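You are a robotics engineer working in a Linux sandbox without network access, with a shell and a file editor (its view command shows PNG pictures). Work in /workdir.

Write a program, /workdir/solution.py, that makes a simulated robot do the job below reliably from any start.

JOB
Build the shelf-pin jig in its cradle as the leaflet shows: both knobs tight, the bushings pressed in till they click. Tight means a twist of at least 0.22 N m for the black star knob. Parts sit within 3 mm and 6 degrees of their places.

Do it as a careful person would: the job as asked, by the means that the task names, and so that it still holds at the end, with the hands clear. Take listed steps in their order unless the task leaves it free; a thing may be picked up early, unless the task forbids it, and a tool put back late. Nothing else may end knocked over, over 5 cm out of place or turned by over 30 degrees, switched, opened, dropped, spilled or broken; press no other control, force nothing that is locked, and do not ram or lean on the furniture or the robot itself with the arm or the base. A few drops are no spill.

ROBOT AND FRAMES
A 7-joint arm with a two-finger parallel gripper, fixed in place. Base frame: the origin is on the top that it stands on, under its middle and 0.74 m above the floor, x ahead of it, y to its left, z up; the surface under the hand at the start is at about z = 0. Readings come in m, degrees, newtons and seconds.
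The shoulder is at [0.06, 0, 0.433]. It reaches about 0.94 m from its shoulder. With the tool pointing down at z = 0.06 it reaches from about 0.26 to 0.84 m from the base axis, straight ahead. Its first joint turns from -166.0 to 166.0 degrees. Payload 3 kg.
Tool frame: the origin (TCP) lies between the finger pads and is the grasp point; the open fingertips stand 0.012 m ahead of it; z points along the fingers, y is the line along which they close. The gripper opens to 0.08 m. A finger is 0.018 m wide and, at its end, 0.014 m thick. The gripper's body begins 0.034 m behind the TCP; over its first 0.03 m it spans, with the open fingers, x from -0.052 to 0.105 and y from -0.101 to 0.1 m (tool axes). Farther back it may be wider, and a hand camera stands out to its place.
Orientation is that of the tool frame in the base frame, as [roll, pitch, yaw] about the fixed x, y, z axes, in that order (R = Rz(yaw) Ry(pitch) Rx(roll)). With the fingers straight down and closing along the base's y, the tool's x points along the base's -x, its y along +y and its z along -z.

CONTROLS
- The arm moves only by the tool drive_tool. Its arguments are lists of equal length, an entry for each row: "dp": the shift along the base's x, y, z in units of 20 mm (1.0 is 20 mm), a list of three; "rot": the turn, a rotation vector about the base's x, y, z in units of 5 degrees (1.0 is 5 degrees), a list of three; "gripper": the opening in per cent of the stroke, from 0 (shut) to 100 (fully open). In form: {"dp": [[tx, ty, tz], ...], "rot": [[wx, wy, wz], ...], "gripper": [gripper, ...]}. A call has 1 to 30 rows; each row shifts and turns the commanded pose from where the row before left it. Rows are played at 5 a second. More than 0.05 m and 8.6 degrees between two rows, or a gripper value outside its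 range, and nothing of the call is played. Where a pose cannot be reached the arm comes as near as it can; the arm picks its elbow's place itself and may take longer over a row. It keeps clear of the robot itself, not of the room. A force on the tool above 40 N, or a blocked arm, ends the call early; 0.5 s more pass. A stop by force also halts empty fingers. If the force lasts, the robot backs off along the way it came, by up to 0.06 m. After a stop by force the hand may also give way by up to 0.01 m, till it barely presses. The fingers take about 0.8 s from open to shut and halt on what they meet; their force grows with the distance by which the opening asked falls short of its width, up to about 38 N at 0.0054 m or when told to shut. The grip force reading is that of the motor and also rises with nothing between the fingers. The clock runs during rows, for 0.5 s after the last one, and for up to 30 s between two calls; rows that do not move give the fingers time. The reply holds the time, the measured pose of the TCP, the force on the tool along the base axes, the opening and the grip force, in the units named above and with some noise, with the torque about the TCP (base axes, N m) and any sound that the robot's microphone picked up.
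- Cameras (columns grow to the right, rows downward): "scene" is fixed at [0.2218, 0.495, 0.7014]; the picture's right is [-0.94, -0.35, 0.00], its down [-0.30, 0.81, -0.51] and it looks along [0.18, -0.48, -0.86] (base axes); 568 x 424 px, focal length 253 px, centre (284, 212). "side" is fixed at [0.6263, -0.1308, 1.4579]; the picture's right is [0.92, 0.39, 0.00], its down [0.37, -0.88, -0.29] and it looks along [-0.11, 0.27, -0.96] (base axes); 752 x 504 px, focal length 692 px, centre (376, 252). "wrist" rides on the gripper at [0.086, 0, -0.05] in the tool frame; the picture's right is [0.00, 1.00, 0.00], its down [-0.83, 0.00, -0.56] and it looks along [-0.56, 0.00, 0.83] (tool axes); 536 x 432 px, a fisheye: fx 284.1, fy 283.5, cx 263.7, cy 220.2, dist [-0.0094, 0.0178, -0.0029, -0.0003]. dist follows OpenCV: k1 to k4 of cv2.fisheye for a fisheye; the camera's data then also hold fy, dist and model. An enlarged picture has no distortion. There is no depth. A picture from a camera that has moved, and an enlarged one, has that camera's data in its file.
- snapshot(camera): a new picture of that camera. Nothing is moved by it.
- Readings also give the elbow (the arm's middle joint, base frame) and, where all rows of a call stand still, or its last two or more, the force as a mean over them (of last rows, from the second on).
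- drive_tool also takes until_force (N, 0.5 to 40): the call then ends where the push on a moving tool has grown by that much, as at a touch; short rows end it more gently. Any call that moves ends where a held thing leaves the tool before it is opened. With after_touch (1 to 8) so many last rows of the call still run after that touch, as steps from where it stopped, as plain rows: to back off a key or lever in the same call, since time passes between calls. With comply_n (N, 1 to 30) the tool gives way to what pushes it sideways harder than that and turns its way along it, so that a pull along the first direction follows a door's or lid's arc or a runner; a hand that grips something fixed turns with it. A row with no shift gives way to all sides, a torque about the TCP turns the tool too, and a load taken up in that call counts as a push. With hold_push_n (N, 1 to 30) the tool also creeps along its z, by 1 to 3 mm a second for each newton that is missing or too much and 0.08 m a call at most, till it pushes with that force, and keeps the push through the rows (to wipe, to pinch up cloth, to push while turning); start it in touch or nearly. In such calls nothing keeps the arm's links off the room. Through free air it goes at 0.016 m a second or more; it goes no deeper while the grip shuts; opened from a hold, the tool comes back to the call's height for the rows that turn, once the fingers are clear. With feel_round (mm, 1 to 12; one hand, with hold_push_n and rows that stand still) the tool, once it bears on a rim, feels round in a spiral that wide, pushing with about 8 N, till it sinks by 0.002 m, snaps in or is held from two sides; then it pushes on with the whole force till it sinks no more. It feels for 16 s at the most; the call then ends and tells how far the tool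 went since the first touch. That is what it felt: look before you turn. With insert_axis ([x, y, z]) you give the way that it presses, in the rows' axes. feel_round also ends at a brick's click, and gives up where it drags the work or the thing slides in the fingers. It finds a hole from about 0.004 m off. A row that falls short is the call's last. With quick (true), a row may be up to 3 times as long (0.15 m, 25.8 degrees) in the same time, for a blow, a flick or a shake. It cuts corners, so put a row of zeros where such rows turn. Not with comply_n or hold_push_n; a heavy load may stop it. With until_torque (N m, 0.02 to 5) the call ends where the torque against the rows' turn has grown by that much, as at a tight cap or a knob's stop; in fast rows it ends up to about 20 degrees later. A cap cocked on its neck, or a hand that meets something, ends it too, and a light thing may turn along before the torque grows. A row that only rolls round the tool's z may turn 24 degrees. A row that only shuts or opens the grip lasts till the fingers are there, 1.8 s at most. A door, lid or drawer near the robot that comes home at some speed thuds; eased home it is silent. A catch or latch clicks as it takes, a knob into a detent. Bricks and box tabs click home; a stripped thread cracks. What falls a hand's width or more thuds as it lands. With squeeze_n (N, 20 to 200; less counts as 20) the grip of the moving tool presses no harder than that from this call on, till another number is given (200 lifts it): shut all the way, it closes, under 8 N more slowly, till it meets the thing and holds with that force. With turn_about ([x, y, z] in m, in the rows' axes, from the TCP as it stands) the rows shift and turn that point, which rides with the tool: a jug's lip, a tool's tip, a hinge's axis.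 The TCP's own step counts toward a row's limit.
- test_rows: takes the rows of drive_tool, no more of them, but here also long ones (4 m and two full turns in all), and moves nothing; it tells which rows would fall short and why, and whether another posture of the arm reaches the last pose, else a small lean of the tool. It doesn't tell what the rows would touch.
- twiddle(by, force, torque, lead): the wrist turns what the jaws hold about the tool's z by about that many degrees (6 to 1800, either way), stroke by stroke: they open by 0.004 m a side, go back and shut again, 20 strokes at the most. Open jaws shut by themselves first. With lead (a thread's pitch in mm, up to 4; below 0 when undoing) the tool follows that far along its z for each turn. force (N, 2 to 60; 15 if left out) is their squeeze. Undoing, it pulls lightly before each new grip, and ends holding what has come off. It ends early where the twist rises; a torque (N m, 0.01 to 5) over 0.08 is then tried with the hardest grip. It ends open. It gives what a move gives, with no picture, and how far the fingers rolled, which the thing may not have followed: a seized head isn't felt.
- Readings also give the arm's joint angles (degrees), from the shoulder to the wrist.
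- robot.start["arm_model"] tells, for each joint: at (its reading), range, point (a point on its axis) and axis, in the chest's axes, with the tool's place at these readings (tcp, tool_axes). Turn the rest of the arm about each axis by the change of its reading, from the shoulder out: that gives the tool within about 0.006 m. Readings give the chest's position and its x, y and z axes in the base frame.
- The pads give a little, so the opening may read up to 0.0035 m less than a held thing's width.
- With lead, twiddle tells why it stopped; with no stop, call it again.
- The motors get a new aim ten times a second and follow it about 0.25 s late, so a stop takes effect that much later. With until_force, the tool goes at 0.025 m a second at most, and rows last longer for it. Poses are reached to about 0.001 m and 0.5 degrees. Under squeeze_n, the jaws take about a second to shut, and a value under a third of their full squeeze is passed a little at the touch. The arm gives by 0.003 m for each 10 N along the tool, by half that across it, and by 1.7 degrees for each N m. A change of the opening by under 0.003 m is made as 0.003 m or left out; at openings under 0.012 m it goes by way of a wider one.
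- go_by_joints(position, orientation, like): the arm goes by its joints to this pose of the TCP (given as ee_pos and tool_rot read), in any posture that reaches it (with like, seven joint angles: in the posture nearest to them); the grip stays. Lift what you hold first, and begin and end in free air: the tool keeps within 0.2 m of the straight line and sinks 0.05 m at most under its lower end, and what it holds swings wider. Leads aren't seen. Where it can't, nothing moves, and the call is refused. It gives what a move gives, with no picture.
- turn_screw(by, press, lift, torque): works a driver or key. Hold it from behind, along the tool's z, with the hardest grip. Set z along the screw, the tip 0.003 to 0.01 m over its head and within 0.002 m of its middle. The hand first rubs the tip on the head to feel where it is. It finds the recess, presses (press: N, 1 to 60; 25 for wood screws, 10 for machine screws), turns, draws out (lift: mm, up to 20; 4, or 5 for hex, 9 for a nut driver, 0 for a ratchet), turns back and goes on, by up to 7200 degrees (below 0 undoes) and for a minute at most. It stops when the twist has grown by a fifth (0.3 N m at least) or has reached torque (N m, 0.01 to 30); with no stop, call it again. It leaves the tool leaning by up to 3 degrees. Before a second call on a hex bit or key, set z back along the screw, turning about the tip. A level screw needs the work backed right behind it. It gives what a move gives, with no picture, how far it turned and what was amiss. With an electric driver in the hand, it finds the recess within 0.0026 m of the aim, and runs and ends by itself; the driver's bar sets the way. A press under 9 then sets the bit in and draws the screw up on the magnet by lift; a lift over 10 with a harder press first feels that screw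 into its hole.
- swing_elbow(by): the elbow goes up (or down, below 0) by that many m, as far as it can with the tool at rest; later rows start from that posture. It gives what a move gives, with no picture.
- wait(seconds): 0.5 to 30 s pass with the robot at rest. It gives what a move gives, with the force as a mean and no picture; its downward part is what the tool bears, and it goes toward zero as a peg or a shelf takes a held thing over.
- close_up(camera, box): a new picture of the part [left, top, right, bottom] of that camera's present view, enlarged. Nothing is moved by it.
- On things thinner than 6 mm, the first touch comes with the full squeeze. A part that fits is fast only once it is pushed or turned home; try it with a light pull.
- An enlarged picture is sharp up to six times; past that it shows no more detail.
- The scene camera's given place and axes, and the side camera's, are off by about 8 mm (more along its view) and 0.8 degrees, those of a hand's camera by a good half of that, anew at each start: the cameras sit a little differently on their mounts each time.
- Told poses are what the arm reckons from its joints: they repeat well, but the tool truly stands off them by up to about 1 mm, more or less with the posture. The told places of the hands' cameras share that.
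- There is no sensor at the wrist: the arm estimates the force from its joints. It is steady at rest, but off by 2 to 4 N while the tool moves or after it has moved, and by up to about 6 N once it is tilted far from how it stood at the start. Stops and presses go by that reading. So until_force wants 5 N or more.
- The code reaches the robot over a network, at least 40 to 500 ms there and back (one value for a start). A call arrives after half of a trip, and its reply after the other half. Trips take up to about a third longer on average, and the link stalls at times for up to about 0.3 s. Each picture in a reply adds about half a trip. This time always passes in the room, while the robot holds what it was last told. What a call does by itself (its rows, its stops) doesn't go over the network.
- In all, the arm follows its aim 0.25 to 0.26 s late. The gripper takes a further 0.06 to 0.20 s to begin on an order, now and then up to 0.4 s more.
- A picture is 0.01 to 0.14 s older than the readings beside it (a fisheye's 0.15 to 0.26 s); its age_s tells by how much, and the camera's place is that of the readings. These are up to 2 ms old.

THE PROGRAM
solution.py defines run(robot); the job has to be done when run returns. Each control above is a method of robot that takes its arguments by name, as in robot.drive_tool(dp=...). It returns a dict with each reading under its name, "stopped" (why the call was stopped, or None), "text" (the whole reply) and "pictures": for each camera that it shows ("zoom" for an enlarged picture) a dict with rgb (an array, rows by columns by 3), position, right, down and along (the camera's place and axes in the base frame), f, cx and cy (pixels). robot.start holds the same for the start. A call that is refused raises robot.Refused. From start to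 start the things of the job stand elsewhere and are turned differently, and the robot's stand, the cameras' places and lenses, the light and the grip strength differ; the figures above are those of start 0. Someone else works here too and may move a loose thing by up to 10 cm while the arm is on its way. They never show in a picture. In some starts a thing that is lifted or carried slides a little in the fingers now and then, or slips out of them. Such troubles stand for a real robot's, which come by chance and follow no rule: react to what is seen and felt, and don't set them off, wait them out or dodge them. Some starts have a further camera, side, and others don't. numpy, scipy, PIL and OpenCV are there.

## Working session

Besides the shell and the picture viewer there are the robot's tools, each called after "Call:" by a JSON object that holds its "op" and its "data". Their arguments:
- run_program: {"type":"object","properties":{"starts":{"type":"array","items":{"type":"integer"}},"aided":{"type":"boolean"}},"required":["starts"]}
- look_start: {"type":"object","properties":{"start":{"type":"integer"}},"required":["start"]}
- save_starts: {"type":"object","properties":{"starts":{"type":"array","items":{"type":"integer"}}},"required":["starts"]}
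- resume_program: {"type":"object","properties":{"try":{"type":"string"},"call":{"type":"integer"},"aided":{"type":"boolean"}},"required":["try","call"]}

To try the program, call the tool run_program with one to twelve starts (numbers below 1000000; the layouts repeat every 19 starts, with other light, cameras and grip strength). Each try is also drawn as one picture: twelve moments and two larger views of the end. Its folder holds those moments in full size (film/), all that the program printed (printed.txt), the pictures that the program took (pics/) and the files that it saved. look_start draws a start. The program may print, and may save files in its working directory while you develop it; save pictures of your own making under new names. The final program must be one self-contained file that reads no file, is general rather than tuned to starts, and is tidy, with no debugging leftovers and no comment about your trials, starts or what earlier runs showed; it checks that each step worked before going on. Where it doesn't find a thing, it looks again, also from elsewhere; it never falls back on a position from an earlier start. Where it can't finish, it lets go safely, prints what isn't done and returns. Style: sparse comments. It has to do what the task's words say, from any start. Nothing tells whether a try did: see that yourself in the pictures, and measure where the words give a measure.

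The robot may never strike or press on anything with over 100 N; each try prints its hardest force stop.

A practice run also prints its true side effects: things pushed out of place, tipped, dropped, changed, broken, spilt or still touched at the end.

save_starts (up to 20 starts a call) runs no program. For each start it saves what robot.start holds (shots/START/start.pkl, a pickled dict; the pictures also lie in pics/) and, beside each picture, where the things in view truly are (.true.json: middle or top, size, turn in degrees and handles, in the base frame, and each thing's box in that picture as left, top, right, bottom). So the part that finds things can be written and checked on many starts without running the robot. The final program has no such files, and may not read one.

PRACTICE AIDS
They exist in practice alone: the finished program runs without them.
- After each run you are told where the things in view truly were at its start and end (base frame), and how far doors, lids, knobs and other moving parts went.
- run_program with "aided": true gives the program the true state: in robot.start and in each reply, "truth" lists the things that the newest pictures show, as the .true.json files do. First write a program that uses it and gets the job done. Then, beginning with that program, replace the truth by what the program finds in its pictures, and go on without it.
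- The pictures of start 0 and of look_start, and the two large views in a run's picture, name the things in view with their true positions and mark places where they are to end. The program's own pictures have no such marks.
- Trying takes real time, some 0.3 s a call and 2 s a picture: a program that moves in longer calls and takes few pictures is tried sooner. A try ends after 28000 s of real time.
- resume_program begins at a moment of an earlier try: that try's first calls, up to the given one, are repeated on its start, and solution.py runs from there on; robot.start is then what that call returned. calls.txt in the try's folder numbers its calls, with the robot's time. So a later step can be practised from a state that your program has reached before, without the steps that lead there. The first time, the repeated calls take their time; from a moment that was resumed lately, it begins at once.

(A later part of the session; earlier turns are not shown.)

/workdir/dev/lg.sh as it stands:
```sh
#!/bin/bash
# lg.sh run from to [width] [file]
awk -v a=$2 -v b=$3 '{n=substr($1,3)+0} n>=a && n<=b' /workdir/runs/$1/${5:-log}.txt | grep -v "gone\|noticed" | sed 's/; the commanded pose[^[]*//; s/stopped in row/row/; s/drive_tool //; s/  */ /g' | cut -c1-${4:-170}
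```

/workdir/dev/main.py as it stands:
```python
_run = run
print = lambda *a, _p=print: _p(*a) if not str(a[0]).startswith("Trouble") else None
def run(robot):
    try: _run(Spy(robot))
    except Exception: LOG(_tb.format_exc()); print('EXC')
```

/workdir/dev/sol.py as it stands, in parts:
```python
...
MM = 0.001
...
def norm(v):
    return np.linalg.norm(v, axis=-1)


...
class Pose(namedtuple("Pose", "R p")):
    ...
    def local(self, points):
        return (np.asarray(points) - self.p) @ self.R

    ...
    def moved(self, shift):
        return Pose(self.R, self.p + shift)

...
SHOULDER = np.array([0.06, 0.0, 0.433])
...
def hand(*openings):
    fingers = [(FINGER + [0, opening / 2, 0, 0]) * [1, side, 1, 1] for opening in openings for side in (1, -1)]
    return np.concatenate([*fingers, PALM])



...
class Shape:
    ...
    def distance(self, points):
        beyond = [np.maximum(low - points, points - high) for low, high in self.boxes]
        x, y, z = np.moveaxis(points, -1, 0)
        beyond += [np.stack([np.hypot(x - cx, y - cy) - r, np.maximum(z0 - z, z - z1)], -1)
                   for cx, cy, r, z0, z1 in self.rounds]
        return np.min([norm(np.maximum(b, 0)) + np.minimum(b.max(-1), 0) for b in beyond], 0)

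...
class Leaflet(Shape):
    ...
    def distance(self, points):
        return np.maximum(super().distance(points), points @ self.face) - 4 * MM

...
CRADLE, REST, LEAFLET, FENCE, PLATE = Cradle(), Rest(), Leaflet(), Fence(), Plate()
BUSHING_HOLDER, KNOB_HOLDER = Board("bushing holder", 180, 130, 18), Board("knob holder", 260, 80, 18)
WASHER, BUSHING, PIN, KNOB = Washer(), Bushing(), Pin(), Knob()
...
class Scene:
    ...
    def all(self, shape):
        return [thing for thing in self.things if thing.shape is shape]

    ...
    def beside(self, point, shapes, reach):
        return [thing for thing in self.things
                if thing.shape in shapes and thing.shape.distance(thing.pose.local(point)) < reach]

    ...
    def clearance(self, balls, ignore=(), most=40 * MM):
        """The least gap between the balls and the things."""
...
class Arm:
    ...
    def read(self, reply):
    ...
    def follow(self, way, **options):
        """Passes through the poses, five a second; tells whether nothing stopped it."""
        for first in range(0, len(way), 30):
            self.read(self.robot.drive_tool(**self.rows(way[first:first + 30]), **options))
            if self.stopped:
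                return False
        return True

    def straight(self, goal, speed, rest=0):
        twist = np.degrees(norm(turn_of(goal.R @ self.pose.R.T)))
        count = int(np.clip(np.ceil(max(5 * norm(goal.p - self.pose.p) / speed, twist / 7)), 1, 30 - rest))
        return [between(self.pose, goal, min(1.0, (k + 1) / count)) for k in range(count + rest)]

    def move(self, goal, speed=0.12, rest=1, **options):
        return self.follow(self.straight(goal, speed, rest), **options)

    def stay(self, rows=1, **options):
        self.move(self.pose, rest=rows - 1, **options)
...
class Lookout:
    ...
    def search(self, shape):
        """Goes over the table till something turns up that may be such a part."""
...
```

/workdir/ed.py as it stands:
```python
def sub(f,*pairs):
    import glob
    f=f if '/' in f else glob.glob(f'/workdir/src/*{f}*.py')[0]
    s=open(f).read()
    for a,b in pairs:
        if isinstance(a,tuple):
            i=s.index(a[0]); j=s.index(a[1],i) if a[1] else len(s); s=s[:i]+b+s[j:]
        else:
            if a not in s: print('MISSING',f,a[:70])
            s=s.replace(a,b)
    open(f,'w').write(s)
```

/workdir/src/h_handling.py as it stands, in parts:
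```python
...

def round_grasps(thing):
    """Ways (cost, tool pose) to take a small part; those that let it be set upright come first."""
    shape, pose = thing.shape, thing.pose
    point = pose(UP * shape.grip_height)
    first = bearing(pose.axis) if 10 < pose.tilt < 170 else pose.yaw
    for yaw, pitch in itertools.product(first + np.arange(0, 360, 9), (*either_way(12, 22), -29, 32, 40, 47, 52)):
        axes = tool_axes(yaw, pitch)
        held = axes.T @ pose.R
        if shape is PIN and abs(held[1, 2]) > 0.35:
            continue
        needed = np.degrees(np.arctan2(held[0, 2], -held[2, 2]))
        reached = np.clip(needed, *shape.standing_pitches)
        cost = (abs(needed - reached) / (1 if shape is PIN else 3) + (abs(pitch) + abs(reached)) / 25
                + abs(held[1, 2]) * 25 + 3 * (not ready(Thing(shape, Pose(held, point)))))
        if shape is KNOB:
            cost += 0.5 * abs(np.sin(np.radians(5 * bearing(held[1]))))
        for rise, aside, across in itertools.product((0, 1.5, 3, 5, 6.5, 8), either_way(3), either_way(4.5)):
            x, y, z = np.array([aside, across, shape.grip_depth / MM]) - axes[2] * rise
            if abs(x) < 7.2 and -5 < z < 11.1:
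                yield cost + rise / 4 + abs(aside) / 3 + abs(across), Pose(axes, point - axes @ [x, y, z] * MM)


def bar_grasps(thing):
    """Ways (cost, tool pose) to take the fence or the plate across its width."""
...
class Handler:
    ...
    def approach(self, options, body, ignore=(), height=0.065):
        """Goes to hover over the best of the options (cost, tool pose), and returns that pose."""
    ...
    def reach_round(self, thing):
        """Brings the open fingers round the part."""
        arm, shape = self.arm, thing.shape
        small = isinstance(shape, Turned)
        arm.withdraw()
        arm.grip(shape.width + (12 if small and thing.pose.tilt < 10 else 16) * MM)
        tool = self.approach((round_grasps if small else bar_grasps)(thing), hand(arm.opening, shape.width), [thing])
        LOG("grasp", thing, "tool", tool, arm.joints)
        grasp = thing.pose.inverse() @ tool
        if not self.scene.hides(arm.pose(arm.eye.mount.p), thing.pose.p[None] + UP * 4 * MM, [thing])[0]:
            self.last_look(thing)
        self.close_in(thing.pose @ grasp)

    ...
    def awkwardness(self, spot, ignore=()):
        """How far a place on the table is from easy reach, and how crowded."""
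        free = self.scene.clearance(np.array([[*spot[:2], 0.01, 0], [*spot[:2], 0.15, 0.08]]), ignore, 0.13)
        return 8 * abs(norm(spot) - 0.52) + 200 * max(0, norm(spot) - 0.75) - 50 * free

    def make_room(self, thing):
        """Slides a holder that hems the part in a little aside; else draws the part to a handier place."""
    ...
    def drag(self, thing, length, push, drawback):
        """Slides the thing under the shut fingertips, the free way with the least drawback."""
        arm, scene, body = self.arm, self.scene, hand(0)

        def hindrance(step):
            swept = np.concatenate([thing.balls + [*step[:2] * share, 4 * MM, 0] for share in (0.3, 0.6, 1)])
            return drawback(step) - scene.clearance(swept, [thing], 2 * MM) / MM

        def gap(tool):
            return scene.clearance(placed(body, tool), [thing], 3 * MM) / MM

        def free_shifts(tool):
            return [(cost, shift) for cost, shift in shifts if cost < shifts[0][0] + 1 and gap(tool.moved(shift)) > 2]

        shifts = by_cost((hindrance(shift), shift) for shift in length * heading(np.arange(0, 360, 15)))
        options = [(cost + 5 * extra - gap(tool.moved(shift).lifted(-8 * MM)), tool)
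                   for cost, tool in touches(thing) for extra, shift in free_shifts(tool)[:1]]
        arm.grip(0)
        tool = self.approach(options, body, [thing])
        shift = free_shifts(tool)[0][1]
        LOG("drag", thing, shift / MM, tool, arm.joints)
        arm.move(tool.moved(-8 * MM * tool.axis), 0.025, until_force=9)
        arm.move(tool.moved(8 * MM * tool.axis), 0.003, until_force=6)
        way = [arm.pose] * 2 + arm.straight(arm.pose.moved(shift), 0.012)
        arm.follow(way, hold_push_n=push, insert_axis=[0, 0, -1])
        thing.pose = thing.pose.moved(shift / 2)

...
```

```bash
cd /workdir; for d in runs/03[3-9]* runs/040*; do grep -h "passed its limit" $d/log.txt | sed "s/.*\] *\(drive_tool\|go_by_joints\) *\({[^}]*}\)\? *\(\[[^]]*\]\).*limit at \([0-9]*\) N.*/\4 \1 \2 \3 $(basename $d)/"; done | sort -n | awk '$1>44' | cut -c1-150; grep -n "BUSHING_HOLDER\|^BUSHING\|^FINGER" -A3 src/d_shapes.py src/b_arm_model.py src/e_z_parts.py | head -70
```

```text
45 drive_tool {'until_force': 33} [380.9  89.6  72.6] 034_start45
46 drive_tool {'until_force': 33} [348.6 166.4  72.9] 040_start4032
46 drive_tool {'until_force': 33} [384.6  32.   72.7] 035_start66
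46 drive_tool {'until_force': 6} [ 72.9 245.4  36.2] 038_start3025
46 drive_tool {'until_torque': 0.6} [310.2 203.1  85.7] 039_start4032
47 drive_tool {'until_force': 33} [352.5  52.6  72.1] 035_start56
47 drive_tool {'until_force': 33} [383.1  89.1  72.6] 036_start2002
48 drive_tool {'until_force': 33} [413.3 166.5  72.8] 039_start4089
48 drive_tool {'until_torque': 0.6} [310.5 201.3  85.7] 039_start4089
49 drive_tool {'until_force': 33} [347.2 167.1  72.1] 034_start42
49 drive_tool {'until_force': 33} [348.3 167.5  72.4] 040_start4165
50 drive_tool {'until_force': 33} [347.8 167.1  72.7] 039_start4013
51 go_by_joints  [ 17.  553.9 232. ] 039_start3994
52 drive_tool {'until_force': 33} [372.7   8.9  72.4] 035_start51
58 drive_tool {'until_force': 33} [348.9 166.7  72.3] 040_start4127
59 drive_tool {'hold_push_n': 15, 'insert_axis': [0, 0, -1]} [176.4 184.8  33.3] 040_start3994
62 drive_tool {'hold_push_n': 15, 'insert_axis': [0, 0, -1]} [175.4 185.9  33.3] 040_start4032
66 drive_tool {'until_torque': 0.6} [311.  201.9  85.6] 038_start3044
78 drive_tool {'hold_push_n': 15, 'insert_axis': [0, 0, -1]} [160.9 185.8  33.6] 040_start3006
79 drive_tool {'hold_push_n': 15, 'insert_axis': [0, 0, -1]} [159.  185.1  33.4] 040_start4127
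101 drive_tool {'hold_push_n': 15, 'insert_axis': [0, 0, -1]} [158.1 185.   33.1] 040_start4032
src/d_shapes.py:242:BUSHING_HOLDER, KNOB_HOLDER = Board("bushing holder", 180, 130, 18), Board("knob holder", 260, 80, 18)
src/d_shapes.py-243-WASHER, BUSHING, PIN, KNOB = Washer(), Bushing(), Pin(), Knob()
src/d_shapes.py-244-
src/d_shapes.py-245-
--
src/b_arm_model.py:72:FINGER = np.r_[skin(box_mm(-9, 9, 0, 14, -8, 12), 5), skin(box_mm(-10, 10, 4, 21, -14, -14), 7),
src/b_arm_model.py-73-               skin(box_mm(-11, 11, 0, 27, -30, -21), 11)]
src/b_arm_model.py-74-PALM = np.r_[
src/b_arm_model.py-75-    skin(box_mm(-19, 19, -101, 101, -100, -35), 13, 4),grep: runs/037_start3002/log.txt: No such file or directory
grep: runs/037_start3003/log.txt: No such file or directory
grep: runs/037_start3004/log.txt: No such file or directory
grep: runs/037_start3005/log.txt: No such file or directory
grep: runs/037_start3006/log.txt: No such file or directory
grep: runs/037_start3009/log.txt: No such file or directory
grep: runs/037_start3011/log.txt: No such file or directory
grep: runs/037_start3012/log.txt: No such file or directory
grep: runs/037_start3014/log.txt: No such file or directory
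grep: runs/037_start3015/log.txt: No such file or directory
grep: runs/037_start3017/log.txt: No such file or directory
grep: runs/037_start3018/log.txt: No such file or directory
```

```bash
cd /workdir; cat > dev/stiff.py <<'E'
import re,glob,numpy as np,collections
rows=[]
for f in sorted(glob.glob('/workdir/runs/0[234]*/moves.txt')):
    prev=None
    for l in open(f):
        m=re.match(r"\[c(\d+) (\d+)s\] (\w+) +(\{[^}]*\})? *\[([^\]]*)\] F \[([^\]]*)\] w (\S+)(.*)",l)
        if not m: continue
        p=np.array(m[5].split(),float); rest=m[8]
        r=re.search(r"row (\d+)",rest); lim=re.search(r"limit at (\d+) N",rest)
        if r: rows.append((f.split('/')[3],int(m[1]),m[4] or '',p,prev,int(r[1]),int(lim[1]) if lim else 0,np.array(m[6].split(),float)))
        prev=p
pr=[x for x in rows if '33' in x[2]]
for lo in np.arange(250,800,50):
    s=[x for x in pr if lo<=np.hypot(x[3][0]-60,x[3][1])<lo+50]
    if s: print('press r',lo,len(s),'row',np.mean([x[5] for x in s]).round(1),'over40',sum(x[6]>0 for x in s),'max',max(x[6] for x in s))
c=collections.defaultdict(list)
for x in rows:
    if '33' not in x[2]: c[x[2][:40],int(np.hypot(x[3][0]-60,x[3][1])//100)].append(x)
for k in sorted(c): print(k,len(c[k]),[(x[6],x[0],x[1]) for x in c[k] if x[6]][:5])
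E
python3 dev/stiff.py
```

```text
press r 250 37 row 15.6 over40 8 max 50
press r 300 65 row 14.8 over40 27 max 58
press r 350 83 row 16.6 over40 19 max 50
press r 400 88 row 18.6 over40 4 max 44
press r 450 54 row 19.2 over40 1 max 40
press r 500 31 row 19.2 over40 0 max 0
press r 550 17 row 19.4 over40 0 max 0
('', 2) 9 [(40, '025_start12', 234)]
('', 3) 3 []
('', 4) 13 [(40, '031_start33', 142), (40, '039_start3994', 87)]
('', 5) 6 []
('', 6) 1 []
('', 7) 2 []
("{'hold_push_n': 15, 'insert_axis': [0, 0", 2) 6 [(78, '040_start3006', 754), (59, '040_start3994', 769), (101, '040_start4032', 731), (62, '040_start4032', 750), (79, '040_start4127', 754)]
("{'hold_push_n': 8, 'feel_round': 3, 'ins", 2) 4 []
("{'hold_push_n': 8, 'feel_round': 3, 'ins", 3) 13 []
("{'hold_push_n': 8, 'feel_round': 3, 'ins", 4) 23 []
("{'hold_push_n': 8, 'feel_round': 3, 'ins", 5) 5 []
("{'hold_push_n': 8, 'feel_round': 5, 'ins", 2) 1 []
("{'hold_push_n': 8, 'feel_round': 5, 'ins", 4) 3 [(40, '020_start19', 119)]
("{'hold_push_n': 8, 'insert_axis': [0, 0,", 2) 1 []
("{'until_force': 6}", 2) 59 [(40, '034_start42', 728), (46, '038_start3025', 752), (40, '038_start3044', 735), (40, '039_start4032', 817), (40, '040_start4089', 755)]
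("{'until_force': 6}", 3) 47 []
("{'until_force': 6}", 4) 103 []
("{'until_force': 6}", 5) 52 []
("{'until_force': 6}", 6) 17 []
("{'until_force': 6}", 8) 8 []
("{'until_force': 7}", 2) 34 []
("{'until_force': 7}", 3) 63 []
("{'until_force': 7}", 4) 124 [(41, '039_start3994', 147)]
("{'until_force': 7}", 5) 18 []
("{'until_force': 7}", 6) 1 []
("{'until_torque': 0.6}", 2) 30 []
("{'until_torque': 0.6}", 3) 68 [(46, '027_start34', 421), (66, '038_start3044', 303), (46, '039_start4032', 336), (48, '039_start4089', 312)]
("{'until_torque': 0.6}", 4) 58 []
("{'until_torque': 0.6}", 5) 58 []
("{'until_torque': 0.6}", 6) 27 []
```

```bash
cd /workdir; cp -r src src_040; diff src_037/h_handling.py src/h_handling.py; grep -n "beside\|contextlib" src/*.py; grep -n "SHOULDER" src/*.py
```

```text
2a3,5
> NUDGE = 18 * MM
> 
> 
63a67,80
> def touches(thing):
>     """Ways (cost, tool pose) to set the shut fingertips on top of a thing."""
>     small, balls = isinstance(thing.shape, Turned), thing.balls
>     for x, y in itertools.product(either_way(40, 75), either_way(18)):
>         if x == y == 0 or not small and thing.shape.contains(np.array([x, y, 1]) * MM):
>             point = thing.pose([x * MM, y * MM, 0])
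>             point[2] = balls[norm(balls[:, :2] - point[:2]) < 20 * MM, 2].max()
>             for yaw, pitch in itertools.product(range(0, 360, 15), (0, -25, 20, 33, 45)):
>                 axes = tool_axes(yaw, pitch)
>                 for across in either_way(7) if small else [0]:
>                     yield ((abs(x) + abs(y) + abs(pitch) + 3 * abs(across)) / 20,
>                            Pose(axes, point - axes @ [-9 * np.sign(pitch), across, 12] * MM))
> 
> 
91c108
<         self.setbacks, self.dice = 0, np.random.default_rng(0)
---
>         self.setbacks, self.nudges_left, self.dice = 0, 2, np.random.default_rng(0)
152c169
<         """Picks the part up; where the hand has no room, it only draws it to a better place."""
---
>         """Picks the part up; where the hand has no room, it only makes some."""
157c174
<             self.drag(thing)
---
>             self.make_room(thing)
219,221c236,248
<     def drag(self, thing):
<         """Draws a part that can't be gripped to a handier place, under the shut fingertips."""
<         arm, scene, balls, body = self.arm, self.scene, thing.balls, hand(0)
---
>     def make_room(self, thing):
>         """Slides a holder that hems the part in a little aside; else draws the part to a handier place."""
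>         scene, point = self.scene, thing.pose.p
>         for holder in scene.beside(point, [BUSHING_HOLDER], 35 * MM) if self.nudges_left else ():
>             with contextlib.suppress(NoRoom):
>                 self.drag(holder, NUDGE, 15, lambda step: -200 * holder.shape.distance(holder.pose.local(point - step)))
>                 self.nudges_left -= 1
>                 return
>         self.drag(thing, 35 * MM, 8, lambda step: self.awkwardness(point + step, [thing, *scene.all(REST)]))
> 
>     def drag(self, thing, length, push, drawback):
>         """Slides the thing under the shut fingertips, the free way with the least drawback."""
>         arm, scene, body = self.arm, self.scene, hand(0)
224,226c251,255
<             swept = np.concatenate([balls + [*step[:2] * share, 4 * MM, 0] for share in (0.3, 0.6, 1)])
<             return (self.awkwardness(thing.pose.p + step, [thing, *scene.all(REST)])
<                     - scene.clearance(swept, [thing], 2 * MM) / MM)
---
>             swept = np.concatenate([thing.balls + [*step[:2] * share, 4 * MM, 0] for share in (0.3, 0.6, 1)])
>             return drawback(step) - scene.clearance(swept, [thing], 2 * MM) / MM
> 
>         def gap(tool):
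>             return scene.clearance(placed(body, tool), [thing], 3 * MM) / MM
229,230c258
<             return [(cost, shift) for cost, shift in shifts if cost < shifts[0][0] + 1
<                     and scene.clearance(placed(body, tool.moved(shift)), [thing], 3 * MM) > 2 * MM]
---
>             return [(cost, shift) for cost, shift in shifts if cost < shifts[0][0] + 1 and gap(tool.moved(shift)) > 2]
232,241c260,262
<         shifts, options = by_cost((hindrance(shift), shift) for shift in 35 * MM * heading(np.arange(0, 360, 15))), []
<         for x, y in itertools.product(either_way(40, 80), either_way(18)):
<             if x == y == 0 or not isinstance(thing.shape, Turned) and thing.shape.contains(np.array([x, y, 0]) * MM):
<                 point = thing.pose([x * MM, y * MM, 0])
<                 point[2] = balls[norm(balls[:, :2] - point[:2]) < 20 * MM, 2].max()
<                 for yaw, pitch in itertools.product(range(0, 360, 15), (0, -25, 20, 33, 45)):
<                     axes = tool_axes(yaw, pitch)
<                     tool = Pose(axes, point - axes @ [-9 * np.sign(pitch), 0, 12] * MM)
<                     for cost, _ in free_shifts(tool)[:1]:
<                         options.append((5 * cost + (abs(x) + abs(y) + abs(pitch)) / 20, tool))
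---
>         shifts = by_cost((hindrance(shift), shift) for shift in length * heading(np.arange(0, 360, 15)))
>         options = [(cost + 5 * extra - gap(tool.moved(shift).lifted(-8 * MM)), tool)
>                    for cost, tool in touches(thing) for extra, shift in free_shifts(tool)[:1]]
247,248c268,270
<         arm.move(tool.moved(8 * MM * tool.axis), 0.005, until_force=6)
<         arm.move(arm.pose.moved(shift), 0.012, hold_push_n=8, insert_axis=[0, 0, -1])
---
>         arm.move(tool.moved(8 * MM * tool.axis), 0.003, until_force=6)
>         way = [arm.pose] * 2 + arm.straight(arm.pose.moved(shift), 0.012)
>         arm.follow(way, hold_push_n=push, insert_axis=[0, 0, -1])
src/a_geometry.py:2:import contextlib
src/e_scene.py:64:    def beside(self, point, shapes, reach):
src/g_survey.py:167:        for holder in scene.beside(point, (BUSHING_HOLDER, KNOB_HOLDER), 60 * MM):
src/h_handling.py:239:        for holder in scene.beside(point, [BUSHING_HOLDER], 35 * MM) if self.nudges_left else ():
src/h_handling.py:240:            with contextlib.suppress(NoRoom):
src/b_arm_model.py:3:SHOULDER = np.array([0.06, 0.0, 0.433])
src/b_arm_model.py:15:    elbow = Pose(upper @ about(1, joints[3]), SHOULDER + upper @ [CRANK, 0, UPPER_ARM])
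src/b_arm_model.py:19:    centres = np.r_[[SHOULDER + upper[:, 2] * 0.2], elbow([[0, 0.05, 0], [0, -0.05, 0], [-CRANK, 0, 0.08]]),
src/b_arm_model.py:28:    span = SHOULDER - (tool.p - tool.axis * HAND_LENGTH + head[:, :, 0] * WRIST_CRANK)
src/e_z_parts.py:4:PEG_SHOULDER = 8  # How far over its holder a washer may sit (mm).
src/e_z_parts.py:23:    free = np.uint8(scene.shows(view, points) & scene.on_table(points, 35 * MM) & (norm(points - SHOULDER) < REACH))
src/e_z_parts.py:123:            unlikely = ramp(-gap, 2.5, 6) + ramp(gap - PEG_SHOULDER * (shape is WASHER), 4, 9)
src/f_arm.py:154:        out = (forward(joints)[0].p - SHOULDER)[:2]
src/f_arm.py:157:            options = postures(Pose(tool_axes(yaw), np.r_[SHOULDER[:2], height] + heading(yaw) * radius))
src/g_survey.py:61:            for yaw in bearing(place - SHOULDER) + np.array([-85, 5, 95, 185]):
src/g_survey.py:81:        for yaw, x in zip(bearing(cradle.pose.p - SHOULDER) + np.array([185, 95, 5, -85]), (0.08, -0.08) * 2):
src/g_survey.py:106:        spots = spots[self.scene.on_table(spots, margin) & (norm(spots - SHOULDER) < REACH)]
```

```bash
cd /workdir; dev/lg.sh 040_start4127 775 850 200; echo; dev/lg.sh 040_start3006 788 830 200; echo; dev/lg.sh 040_start3994 803 905 200
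```

```text
[c784 1243s v187] refit bushing holder [-8.81 0.02 0. ] [159.18 185.42 0. ] yaw 89.43 tilt 0.0 score 0.94
[c784 1243s v187] recognised bushing [ 73.9 248.78 10.6 ] yaw -67.76 tilt 0.4 score 0.78 [bushing; knob; washer] 
[c790 1270s v187] drag bushing [ 73.9 248.78 10.6 ] yaw -67.76 tilt 0.4 [ 0. 35. 0.] [ 73.9 247.77 36.62] yaw -90.00 tilt 147.0@-90 [ 86. 24.2 1.3 150.5 -2.9 38.3 0.2]
[c792 1277s v187] {'until_force': 6} [ 73.7 247.5 36.8] F [-0.8 1.3 1.4] w 0 row 16: asked
[c805 1292s v191] refit bushing holder [ 0.03 -0.1 0. ] [159.2 185.32 0. ] yaw 89.40 tilt 0.0 score 0.94
[c805 1292s v191] recognised bushing [ 73.33 260.03 7.88] yaw 1.63 tilt 69.1@92 score 0.62 [bushing; knob; washer] 
[c810 1317s v191] drag bushing [ 73.33 260.03 7.88] yaw 1.63 tilt 69.1@92 [ 0. 35. 0.] [ 73.6 259.05 35.75] yaw -75.00 tilt 147.0@-75 [ 91.5 24.8 0.1 149.1 -11.8 39.1 -2.2]
[c825 1343s v195] refit bushing holder [-0.01 0.1 0. ] [159.19 185.41 0. ] yaw 89.40 tilt 0.0 score 0.93
[c825 1343s v195] recognised bushing [ 67.08 310.91 7.17] yaw -6.77 tilt 91.3@83 score 0.48 [bushing; knob; washer] 
[c835 1362s v195] grasp bushing [ 67.08 310.91 7.17] yaw -6.77 tilt 91.3@83 tool [ 68.46 322.63 16.97] yaw -96.73 tilt 128.0@-97 [ 83.1 46.1 3.2 115.7 0.3 70.3 2.7]
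[c837 1363s v196] last look [ 68.3 309.59 7.3 ] yaw -7.35 tilt 91.3@83 score 0.60
[c840 1370s v196] gripped 18.4 [ 0.4 -0.81 15.58] yaw -91.48 tilt 140.6@-180
[c844 1373s v197] in hand [-0.31 0.1 15.41] yaw -91.65 tilt 136.3@180 score 0.55 [-0.69 0. -0.72] 18.4

[c790 1404s v186] drag bushing [ 74.33 249.08 10.22] yaw -119.92 tilt 0.4 [ 0. 35. 0.] [ 74.33 248.07 36.24] yaw -90.00 tilt 147.0@-90 [ 86.3 24.5 1. 150.3 -3.1 38.5 0.3]
[c792 1412s v186] {'until_force': 6} [ 74.3 247.5 36.6] F [ 1.8 -0.8 -1.1] w 0 row 19: asked
[c805 1429s v190] refit bushing holder [ 0.07 -0.29 0. ] [160.94 185.36 0. ] yaw 89.40 tilt 0.0 score 0.93
[c805 1429s v190] recognised bushing [ 73.62 260.52 7.46] yaw 0.90 tilt 69.2@91 score 0.62 [bushing; knob; washer] 
[c809 1442s v190] grasp bushing [ 73.62 260.52 7.46] yaw 0.90 tilt 69.2@91 tool [ 66.16 268. 19.35] yaw -53.14 tilt 128.0@-53 [ 96.3 40. 6.2 131.4 -25.7 61.7 -0.4]
[c811 1443s v191] last look [ 74.14 260.39 7.52] yaw 0.81 tilt 69.2@91 score 0.75
[c814 1450s v191] gripped 8.9 [-3.26 -1.17 17.41] yaw -66.11 tilt 144.2@-109
[c818 1454s v192] in hand [-5.26 -0.45 23.77] yaw -73.98 tilt 155.9@-177 score 0.41 [-0.41 -0.02 -0.91] 8.9
[c826 1473s v192] park [520. -60. 30.67] yaw 120.00 tilt 156.0@-60 [526.85 -72.75 11.1 ] yaw -166.94 tilt 1.2

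[c805 1329s v186] drag bushing [ 73.61 248.57 10.32] yaw -39.71 tilt 0.4 [ 0. 35. 0.] [ 73.61 247.56 36.36] yaw -90.00 tilt 147.0@-90 [ 92.5 24.2 -3.9 150.7 1.1 38. -2.6]
[c807 1336s v186] {'until_force': 6} [ 73.9 247.6 36.7] F [0.8 0.9 2.4] w 0 row 16: asked
[c820 1352s v190] refit bushing holder [0.47 0.21 0. ] [161.58 185.74 0. ] yaw 89.58 tilt 0.0 score 0.93
[c820 1352s v190] recognised bushing [ 73.39 260.28 8.33] yaw 1.33 tilt 69.2@92 score 0.54 [bushing; knob; washer] 
[c824 1363s v190] grasp bushing [ 73.39 260.28 8.33] yaw 1.33 tilt 69.2@92 tool [ 69.37 270.4 20.21] yaw -52.23 tilt 128.0@-52 [103.9 39.4 -0.4 132. -21.8 59.6 -4.3]
[c826 1364s v191] last look [ 73.47 260.44 8.24] yaw 1.02 tilt 69.2@91 score 0.72
[c829 1371s v191] gripped 8.7 [-3.05 3.55 16.49] yaw -64.57 tilt 144.5@-109
[c833 1374s v192] in hand [-5.9 0.24 22.4 ] yaw -72.96 tilt 159.1@-178 score 0.34 [-0.36 -0.01 -0.93] 8.7
[c837 1384s v192] park [520. -60. 29.86] yaw 120.00 tilt 159.0@-60 [526.97 -71.6 11.07] yaw -167.87 tilt 0.9
[c853 1401s v197] recognised bushing [529.22 -65.96 10.45] yaw 117.32 tilt 82.1@-157 score 0.36 [bushing; knob; washer] 
[c853 1401s v197] recognised bushing [530.76 -67.47 9.58] yaw 120.75 tilt 89.9@-149 score 0.51 [washer; bushing] 
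[c858 1411s v197] grasp bushing [530.76 -67.47 9.58] yaw 120.75 tilt 89.9@-149 tool [520.61 -73.5 17.52] yaw 30.70 tilt 128.0@31 [-36. 38. 9.4 139.7 121.7 45.7 -1.1]
[c860 1412s v198] last look [530.5 -66.72 9.45] yaw 120.61 tilt 89.9@-149 score 0.60
[c863 1418s v198] gripped 18.2 [ 0.5 0.05 13.71] yaw -105.40 tilt 142.1@180
[c867 1422s v199] in hand [-0.73 0.01 14.86] yaw -104.77 tilt 140.0@-180 score 0.55 [-0.64 -0. -0.77] 18.2
[c873 1434s v199] park [520. -60. 23.33] yaw 90.00 tilt 146.0@-90 [520.01 -68.91 11.42] yaw -161.00 tilt 6.0@-92
[c889 1452s v204] recognised bushing [520.49 -66.29 9.8 ] yaw 111.74 tilt 0.4 score 0.68 [bushing; knob; washer] 
[c892 1456s v204] grasp bushing [520.49 -66.29 9.8 ] yaw 111.74 tilt 0.4 tool [520.46 -66.27 23.3 ] yaw 138.74 tilt 180.0 [ -7.8 31.2 -0.3 139.6 1.1 9.2 32.1]
[c894 1457s v205] last look [520.97 -66.17 9.85] yaw 111.74 tilt 0.4 score 0.80
[c897 1464s v205] gripped 18.2 [ 0.16 -0.65 13.95] yaw 27.16 tilt 179.6
[c901 1467s v206] in hand [ 0.11 -0.18 13.12] yaw 27.94 tilt 179.2 score 0.76 [ 0. 0.01 -1. ] 18.2
[c902 1469s v206] go_by_joints [516.3 48.8 115.2] F [-0.4 0. 0.5] w 0 the held thing left the tool
[c902 1469s v206] TROUBLE the bushing slipped out of the fingers
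```

```bash
cd /workdir; cat > dev/skew.py <<'E'
import re,glob,numpy as np
for f in sorted(glob.glob('/workdir/runs/0[34]*/log.txt')):
    L=open(f).read().split('\n'); g=None
    for i,l in enumerate(L):
        if '] grasp ' in l: g=l
        m=re.search(r"gripped (\S+) \[([^\]]*)\] yaw \S+ tilt ([\d.]+)@(\S+)",l)
        if m and g and re.search('grasp (bushing|knob|washer|pin)',g):
            s=abs(np.sin(np.radians(float(m[3])))*np.sin(np.radians(float(m[4]))))
            if s>0.25:
                nxt=next((x for x in L[i+1:] if re.search(r'\] (park|bring|TROUBLE)',x)),'')
                print(f.split('/')[3],l.split()[0],re.search(r'grasp (.*) tool',g)[1][:62].replace('  ',' '),'skew %.2f'%s,'w',m[1],'->',nxt.split('] ',1)[-1][:30])
E
python3 dev/skew.py; grep -n "class Bushing" -A28 src/d_shapes.py
```

```text
034_start52 [c550 bushing [ 39.99 789.47  8.35] yaw 80.33 tilt 68.9@-176 skew 0.28 w 18.4 -> park [-40.   540.    22.12] ya
035_start50 [c253 knob [341.72 78.47 13.97] yaw 72.86 tilt 54.4@126 skew 0.73 w 21.8 -> park [360.   380.    25.39] ya
035_start54 [c720 bushing [869.93 256.2  9.44] yaw 63.24 tilt 89.3@153 skew 0.45 w 20.2 -> park [400.   340.    26.75] ya
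035_start56 [c654 bushing [327.81 182.08  8.04] yaw 156.42 tilt 68.3@-102 skew 0.29 w 17.9 -> park [320.   420.    23.25] ya
035_start58 [c735 bushing [ -4.34 258.65  9.01] yaw 84.37 tilt 69.3@159 skew 0.55 w 8.9 -> park [-40.   500.    27.65] ya
036_start2009 [c553 bushing [ 39.2 788.98  8.19] yaw 83.63 tilt 74.0@-177 skew 0.30 w 19.4 -> park [-40.   500.    22.26] ya
036_start2018 [c661 bushing [372.65 356.49  9.23] yaw 98.01 tilt 90.0@-172 skew 0.45 w 19.9 -> park [520.   -60.    24.76] ya
036_start2018 [c804 bushing [ 73.16 265.22 10.11] yaw 1.92 tilt 83.3@89 skew 0.58 w 0 -> TROUBLE the fingers missed the
036_start2018 [c885 bushing [ 66.06 276.19  8.93] yaw -54.68 tilt 68.7@23 skew 0.93 w 20.8 -> park [520.   -60.    18.11] ya
038_start3006 [c801 bushing [ 73.87 259.72  7.96] yaw 0.88 tilt 69.2@91 skew 0.55 w 8.9 -> park [520.   -60.    31.49] ya
038_start3044 [c756 bushing [ 71.24 258.44  8.53] yaw 15.38 tilt 69.0@96 skew 0.55 w 9 -> TROUBLE the bushing slipped ou
038_start3063 [c851 bushing [ 18.27 221.64  9.8 ] yaw -69.93 tilt 68.8@28 skew 0.66 w 8.8 -> park [520.   -60.    29.56] ya
039_start4032 [c839 bushing [ 73.56 260.74  7.79] yaw 1.38 tilt 69.1@92 skew 0.55 w 9 -> TROUBLE the bushing slipped ou
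039_start4089 [c824 bushing [ 73.04 261.67  7.73] yaw 0.89 tilt 68.9@91 skew 0.55 w 19.2 -> TROUBLE the bushing slipped ou
040_start3006 [c814 bushing [ 73.62 260.52  7.46] yaw 0.90 tilt 69.2@91 skew 0.55 w 8.9 -> park [520.   -60.    30.67] ya
040_start3994 [c829 bushing [ 73.39 260.28  8.33] yaw 1.33 tilt 69.2@92 skew 0.55 w 8.7 -> park [520.   -60.    29.86] ya
040_start4032 [c833 bushing [523.16 354.45  8.18] yaw -52.83 tilt 68.8@34 skew 0.29 w 19.8 -> park [520.   -60.    20.86] ya
180:class Bushing(Turned):
181-    name = "bushing"
182-    rims = [(9, 11, ANY), (9.85, 10.15, ANY), (4.45, 11, ANY), (3.2, 9.4, DARK), (9.8, 0.4, ANY), (5.95, -9.3, ANY),
183-            (4.42, -11, ANY), (3.2, -11, ANY)]
184-    sides = [(9.9, 0.5, 10, ANY), (6, -9.3, 0, ANY)]
185-    width, grip_height, grip_depth = 20 * MM, 5.5 * MM, 8 * MM
186-    cylinders = [(0, 0, 10, 0, 10), (0, 0, 9, 9, 11), (0, 0, 6, -9.5, 1), (0, 0, 4.6, -11, -9)]
187-
188-    def contains(self, points, margin=0.0):
189-        countersink = norm(points[..., :2]) < points[..., 2] - 6.5 * MM
190-        return super().contains(points, margin) & ~countersink
191-
192-
193-class Pin(Turned):
194-    name = "index pin"
195-    width, grip_height, grip_depth = 16 * MM, 6 * MM, 2.5 * MM
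196-    standing_pitches = (-37, 55)
197-    sides = [(7.95, 14.5, 16.5, REDDISH), (6.8, 0, 12, REDDISH), (8, -5, -2.2, REDDISH), (3.1, -16, -5, ANY)]
198-    corners = [(1.75, -17.7, -90, -42, ANY), (3.1, -16.05, -42, 0, ANY), (7.93, -5.05, -90, 0, REDDISH),
199-               (8, -2.2, 0, 31, REDDISH), (7.9, 14.6, -31, 0, REDDISH), (7.9, 16.4, 0, 22, REDDISH),
200-               (7.4, 17.5, 22, 66, REDDISH), (6.6, 17.9, 66, 90, REDDISH)]
201-    cylinders = [(0, 0, 8, 14, 16.8), (0, 0, 6.8, -5, 18), (0, 0, 8, -5, -1.8), (0, 0, 3.1, -16.4, -4),
202-                 (0, 0, 1.7, -18, -16)]
203-
204-
205-class Knob(Turned):
206-    name = "knob"
207-    width, grip_height, grip_depth = 35 * MM, 5 * MM, 5.5 * MM
208-    rims = [(6, 10.6, BRASSY), (4.3, 10.6, -BRASSY), (5.95, -10.5, BRASSY), (4.3, -10.5, -BRASSY)]
```

```bash
cd /workdir; sed -n 58,72p src/e_scene.py; sed -n 150,185p src/g_survey.py; head -20 src/a_geometry.py
```

```text
        return [thing for thing in self.things if thing.shape is shape]

    def strays(self):
        """The small parts that are not built in yet."""
        return [thing for thing in self.things if isinstance(thing.shape, Turned) and not thing.fitted]

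    def beside(self, point, shapes, reach):
        return [thing for thing in self.things
                if thing.shape in shapes and thing.shape.distance(thing.pose.local(point)) < reach]

    def on_table(self, points, margin=0.0):
        return in_box(self.walls.pose.local(points)[..., :2], self.walls.shape.top, -margin)

    def on_plate(self, thing):
        return any(PLATE.contains(plate.pose.local(thing.pose.p) * [1, 1, 0.2], 5 * MM) for plate in self.all(PLATE))

    def viewpoints(self, point, distance, count=2):
        """Yields a wide view from each of a few sides of the point."""
        yaws, slants = np.arange(0, 360, 30), (30, 18, 42, 5, 52)
        for _ in range(count):
            if not any(self.arm.look_at(point, distance * further, yaws, slants) for further in (1, 1.5, 2)):
                return
            yield self.arm.snapshot()
            yaws = yaws[angle(heading(yaws), -self.arm.pose.R[:, 0] * [1, 1, 0]) > 70]

    def inspect(self, point):
        """Finds out exactly which small parts lie round the point, and how; returns the views."""
        scene, wide, close, point = self.scene, [], [], np.r_[point[:2], max(point[2], 15 * MM)]
        for view in self.viewpoints(point, 0.2):
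            self.notice(view)
            wide.append(view)
            close.append(self.arm.close_up(point, 75 * MM))
        for holder in scene.beside(point, (BUSHING_HOLDER, KNOB_HOLDER), 60 * MM):
            found = best_of(fit(holder.shape, holder.pose @ level(x, y, 0), wide + close, [24, 10, 4, 2],
                                [20, 20, 0, 0, 0, 4], view_slack=0.4 * MM)
                            for x, y in itertools.product(either_way(25 * MM), repeat=2))
            if found.score > 0.75:
                LOG("  refit", holder.shape, (found.pose.p - holder.pose.p) / MM, found)
                holder.pose = found.pose
        for thing in scene.strays():
            if norm((thing.pose.p - point)[:2]) < 55 * MM:
                scene.forget(thing)
        if close:
            make_out(scene, close, point)
        return close

    def locate(self, shape):
        """The fence or the plate, wherever it has got to, and close views of it."""
        scene = self.scene
        for _ in range(4):
            if not scene.all(shape):
"""Builds the shelf-pin jig: fence, guide plate, washers, knobs, bushings, index pin."""
import contextlib
import functools
import heapq
import itertools
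from collections import namedtuple

import cv2
import numpy as np
from numpy.lib.stride_tricks import sliding_window_view
from scipy import ndimage
from scipy.spatial.transform import Rotation

MM = 0.001
UP = np.array([0.0, 0.0, 1.0])
DOWN = np.diag([-1.0, 1.0, -1.0])


class Trouble(Exception):
    """A step did not work out."""
```

```bash
cd /workdir; python3 - <<'E'
from ed import sub
sub('a_geometry',("import contextlib\n",""))
sub('e_scene',('''    def beside(self, point, shapes, reach):
        return [thing for thing in self.things
                if thing.shape in shapes and thing.shape.distance(thing.pose.local(point)) < reach]

''','''    def holders_near(self, point):
        return [thing for thing in self.all(BUSHING_HOLDER) + self.all(KNOB_HOLDER)
                if thing.shape.distance(thing.pose.local(point)) < 60 * MM]

'''))
sub('g_survey',("scene.beside(point, (BUSHING_HOLDER, KNOB_HOLDER), 60 * MM)","scene.holders_near(point)"))
s=open('src/h_handling.py').read()
a=s.index("    def make_room"); b=s.index("        arm, scene, body = self.arm, self.scene, hand(0)")
sub('h_handling',("NUDGE = 18 * MM\n\n\n",""),
(s[a:b],'''    def drag(self, thing):
        """Draws a part that can't be gripped to a handier place, under the shut fingertips."""
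'''),
("self.setbacks, self.nudges_left, self.dice = 0, 2, np","self.setbacks, self.dice = 0, np"),
("it only makes some.","it only draws it to a better place."),
("self.make_room(thing)","self.drag(thing)"),
("            return drawback(step) - scene.clearance(swept, [thing], 2 * MM) / MM\n",
"""            return (self.awkwardness(thing.pose.p + step, [thing, *scene.all(REST)])
                    - scene.clearance(swept, [thing], 2 * MM) / MM)
"""),
("for shift in length * heading","for shift in 35 * MM * heading"),
("""        arm.move(tool.moved(-8 * MM * tool.axis), 0.025, until_force=9)
        arm.move(tool.moved(8 * MM * tool.axis), 0.003, until_force=6)
        way = [arm.pose] * 2 + arm.straight(arm.pose.moved(shift), 0.012)
        arm.follow(way, hold_push_n=push, insert_axis=[0, 0, -1])
""","""        for depth, speed, force in ((-6, 0.025, 9), (2, 0.004, 6), (8, 0.004, 6)):
            if not arm.move(tool.moved(depth * MM * tool.axis), speed, until_force=force):
                break
        arm.move(arm.pose.moved(shift), 0.012, hold_push_n=8, insert_axis=[0, 0, -1])
"""),
("def round_grasps(thing):","def round_grasps(thing, daring):"),
("""    for yaw, pitch in itertools.product(first + np.arange(0, 360, 9)""","""    most_skew = {PIN: 0.35, BUSHING: 1 if daring else 0.5}.get(shape, 1)
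    for yaw, pitch in itertools.product(first + np.arange(0, 360, 9)"""),
("if shape is PIN and abs(held[1, 2]) > 0.35:","if abs(held[1, 2]) > most_skew:"),
("""        tool = self.approach((round_grasps if small else bar_grasps)(thing), hand(arm.opening, shape.width), [thing])
""","""        grasps = round_grasps(thing, self.setbacks > 2) if small else bar_grasps(thing)
        tool = self.approach(grasps, hand(arm.opening, shape.width), [thing])
"""))
sub('f_arm',("""    def move(self, goal, speed=0.12, rest=1, **options):
""","""    def move(self, goal, speed=0.12, rest=1, **options):
        if "until_force" in options:  # The nearer its base, the stiffer the arm, and the harder a touch.
            speed *= min(1.0, norm((goal.p - SHOULDER)[:2]) / 0.45) ** 2
"""))
E
grep -n "until_force" src/*.py
```

```text
src/f_arm.py:46:        if "until_force" in options:  # The nearer its base, the stiffer the arm, and the harder a touch.
src/h_handling.py:162:        if arm.move(tool.moved(-20 * MM * tool.axis), 0.025, rest=0, until_force=9):
src/h_handling.py:163:            arm.move(tool, 0.012, until_force=7)
src/h_handling.py:258:            if not arm.move(tool.moved(depth * MM * tool.axis), speed, until_force=force):
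src/h_handling.py:286:        if arm.move(tool.lifted(8 * MM), 0.02, rest=0, until_force=8):
src/h_handling.py:287:            arm.move(tool.lifted(-1 * MM), 0.006, until_force=6)
src/i_job.py:90:            if not arm.load or not arm.move(arm.pose.lifted(-0.03), 0.01, rest=0, until_force=7):
src/i_job.py:177:        if self.aim(end.lifted(3 * MM), 0.01, rest=0, until_force=7):
src/i_job.py:178:            self.aim(end, 0.004, until_force=7)
src/i_job.py:289:        self.aim(seat, 0.006, until_force=6)
src/i_job.py:345:        arm.move(tool.lifted(-15 * MM), 0.005, until_force=PRESS_FORCE)
```

```bash
cd /workdir; python3 - <<'E'
from ed import sub
sub('h_handling',("""        for depth, speed, force in ((-6, 0.025, 9), (2, 0.004, 6), (8, 0.004, 6)):
            if not arm.move(tool.moved(depth * MM * tool.axis), speed, until_force=force):
                break
""","""        arm.move(tool.moved(-6 * MM * tool.axis), 0.025, until_force=9)
        if arm.move(tool.moved(2 * MM * tool.axis), 0.004, until_force=6):
            arm.move(tool.moved(8 * MM * tool.axis), 0.004, until_force=6)
"""))
E
python3 final.py; python3 build.py dev/log.py dev/main.py; sed -n 225,264p src/h_handling.py; python3 -c "print([ (s,s%19) for s in (4032,4089,4127,4184,4203,4222,51,56,58,54)])"
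```

```text
UNUSED run
LOCAL edges {'camera'}
LOCAL hides {'camera'}
LOCAL matches {'score'}
2245 lines
            part = tool @ load.pose if isinstance(load.shape, Turned) else as_it_lies(tool @ load.pose)
            cost = part.tilt / 3 + fall / MM / 2 + abs(pitch) / 60 + abs(lean) / 10
            options.append((cost, tool.lifted(fall - part_low)))
        return by_cost(options)[0][1]

    def awkwardness(self, spot, ignore=()):
        """How far a place on the table is from easy reach, and how crowded."""
        free = self.scene.clearance(np.array([[*spot[:2], 0.01, 0], [*spot[:2], 0.15, 0.08]]), ignore, 0.13)
        return 8 * abs(norm(spot) - 0.52) + 200 * max(0, norm(spot) - 0.75) - 50 * free

    def drag(self, thing):
        """Draws a part that can't be gripped to a handier place, under the shut fingertips."""
        arm, scene, body = self.arm, self.scene, hand(0)

        def hindrance(step):
            swept = np.concatenate([thing.balls + [*step[:2] * share, 4 * MM, 0] for share in (0.3, 0.6, 1)])
            return (self.awkwardness(thing.pose.p + step, [thing, *scene.all(REST)])
                    - scene.clearance(swept, [thing], 2 * MM) / MM)

        def gap(tool):
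            return scene.clearance(placed(body, tool), [thing], 3 * MM) / MM

        def free_shifts(tool):
            return [(cost, shift) for cost, shift in shifts if cost < shifts[0][0] + 1 and gap(tool.moved(shift)) > 2]

        shifts = by_cost((hindrance(shift), shift) for shift in 35 * MM * heading(np.arange(0, 360, 15)))
        options = [(cost + 5 * extra - gap(tool.moved(shift).lifted(-8 * MM)), tool)
                   for cost, tool in touches(thing) for extra, shift in free_shifts(tool)[:1]]
        arm.grip(0)
        tool = self.approach(options, body, [thing])
        shift = free_shifts(tool)[0][1]
        LOG("drag", thing, shift / MM, tool, arm.joints)
        arm.move(tool.moved(-6 * MM * tool.axis), 0.025, until_force=9)
        if arm.move(tool.moved(2 * MM * tool.axis), 0.004, until_force=6):
            arm.move(tool.moved(8 * MM * tool.axis), 0.004, until_force=6)
        arm.move(arm.pose.moved(shift), 0.012, hold_push_n=8, insert_axis=[0, 0, -1])
        thing.pose = thing.pose.moved(shift / 2)

    def park(self):
        """Sets the held part down on a free, handy piece of the table."""
[(4032, 4), (4089, 4), (4127, 4), (4184, 4), (4203, 4), (4222, 4), (51, 13), (56, 18), (58, 1), (54, 16)]
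```

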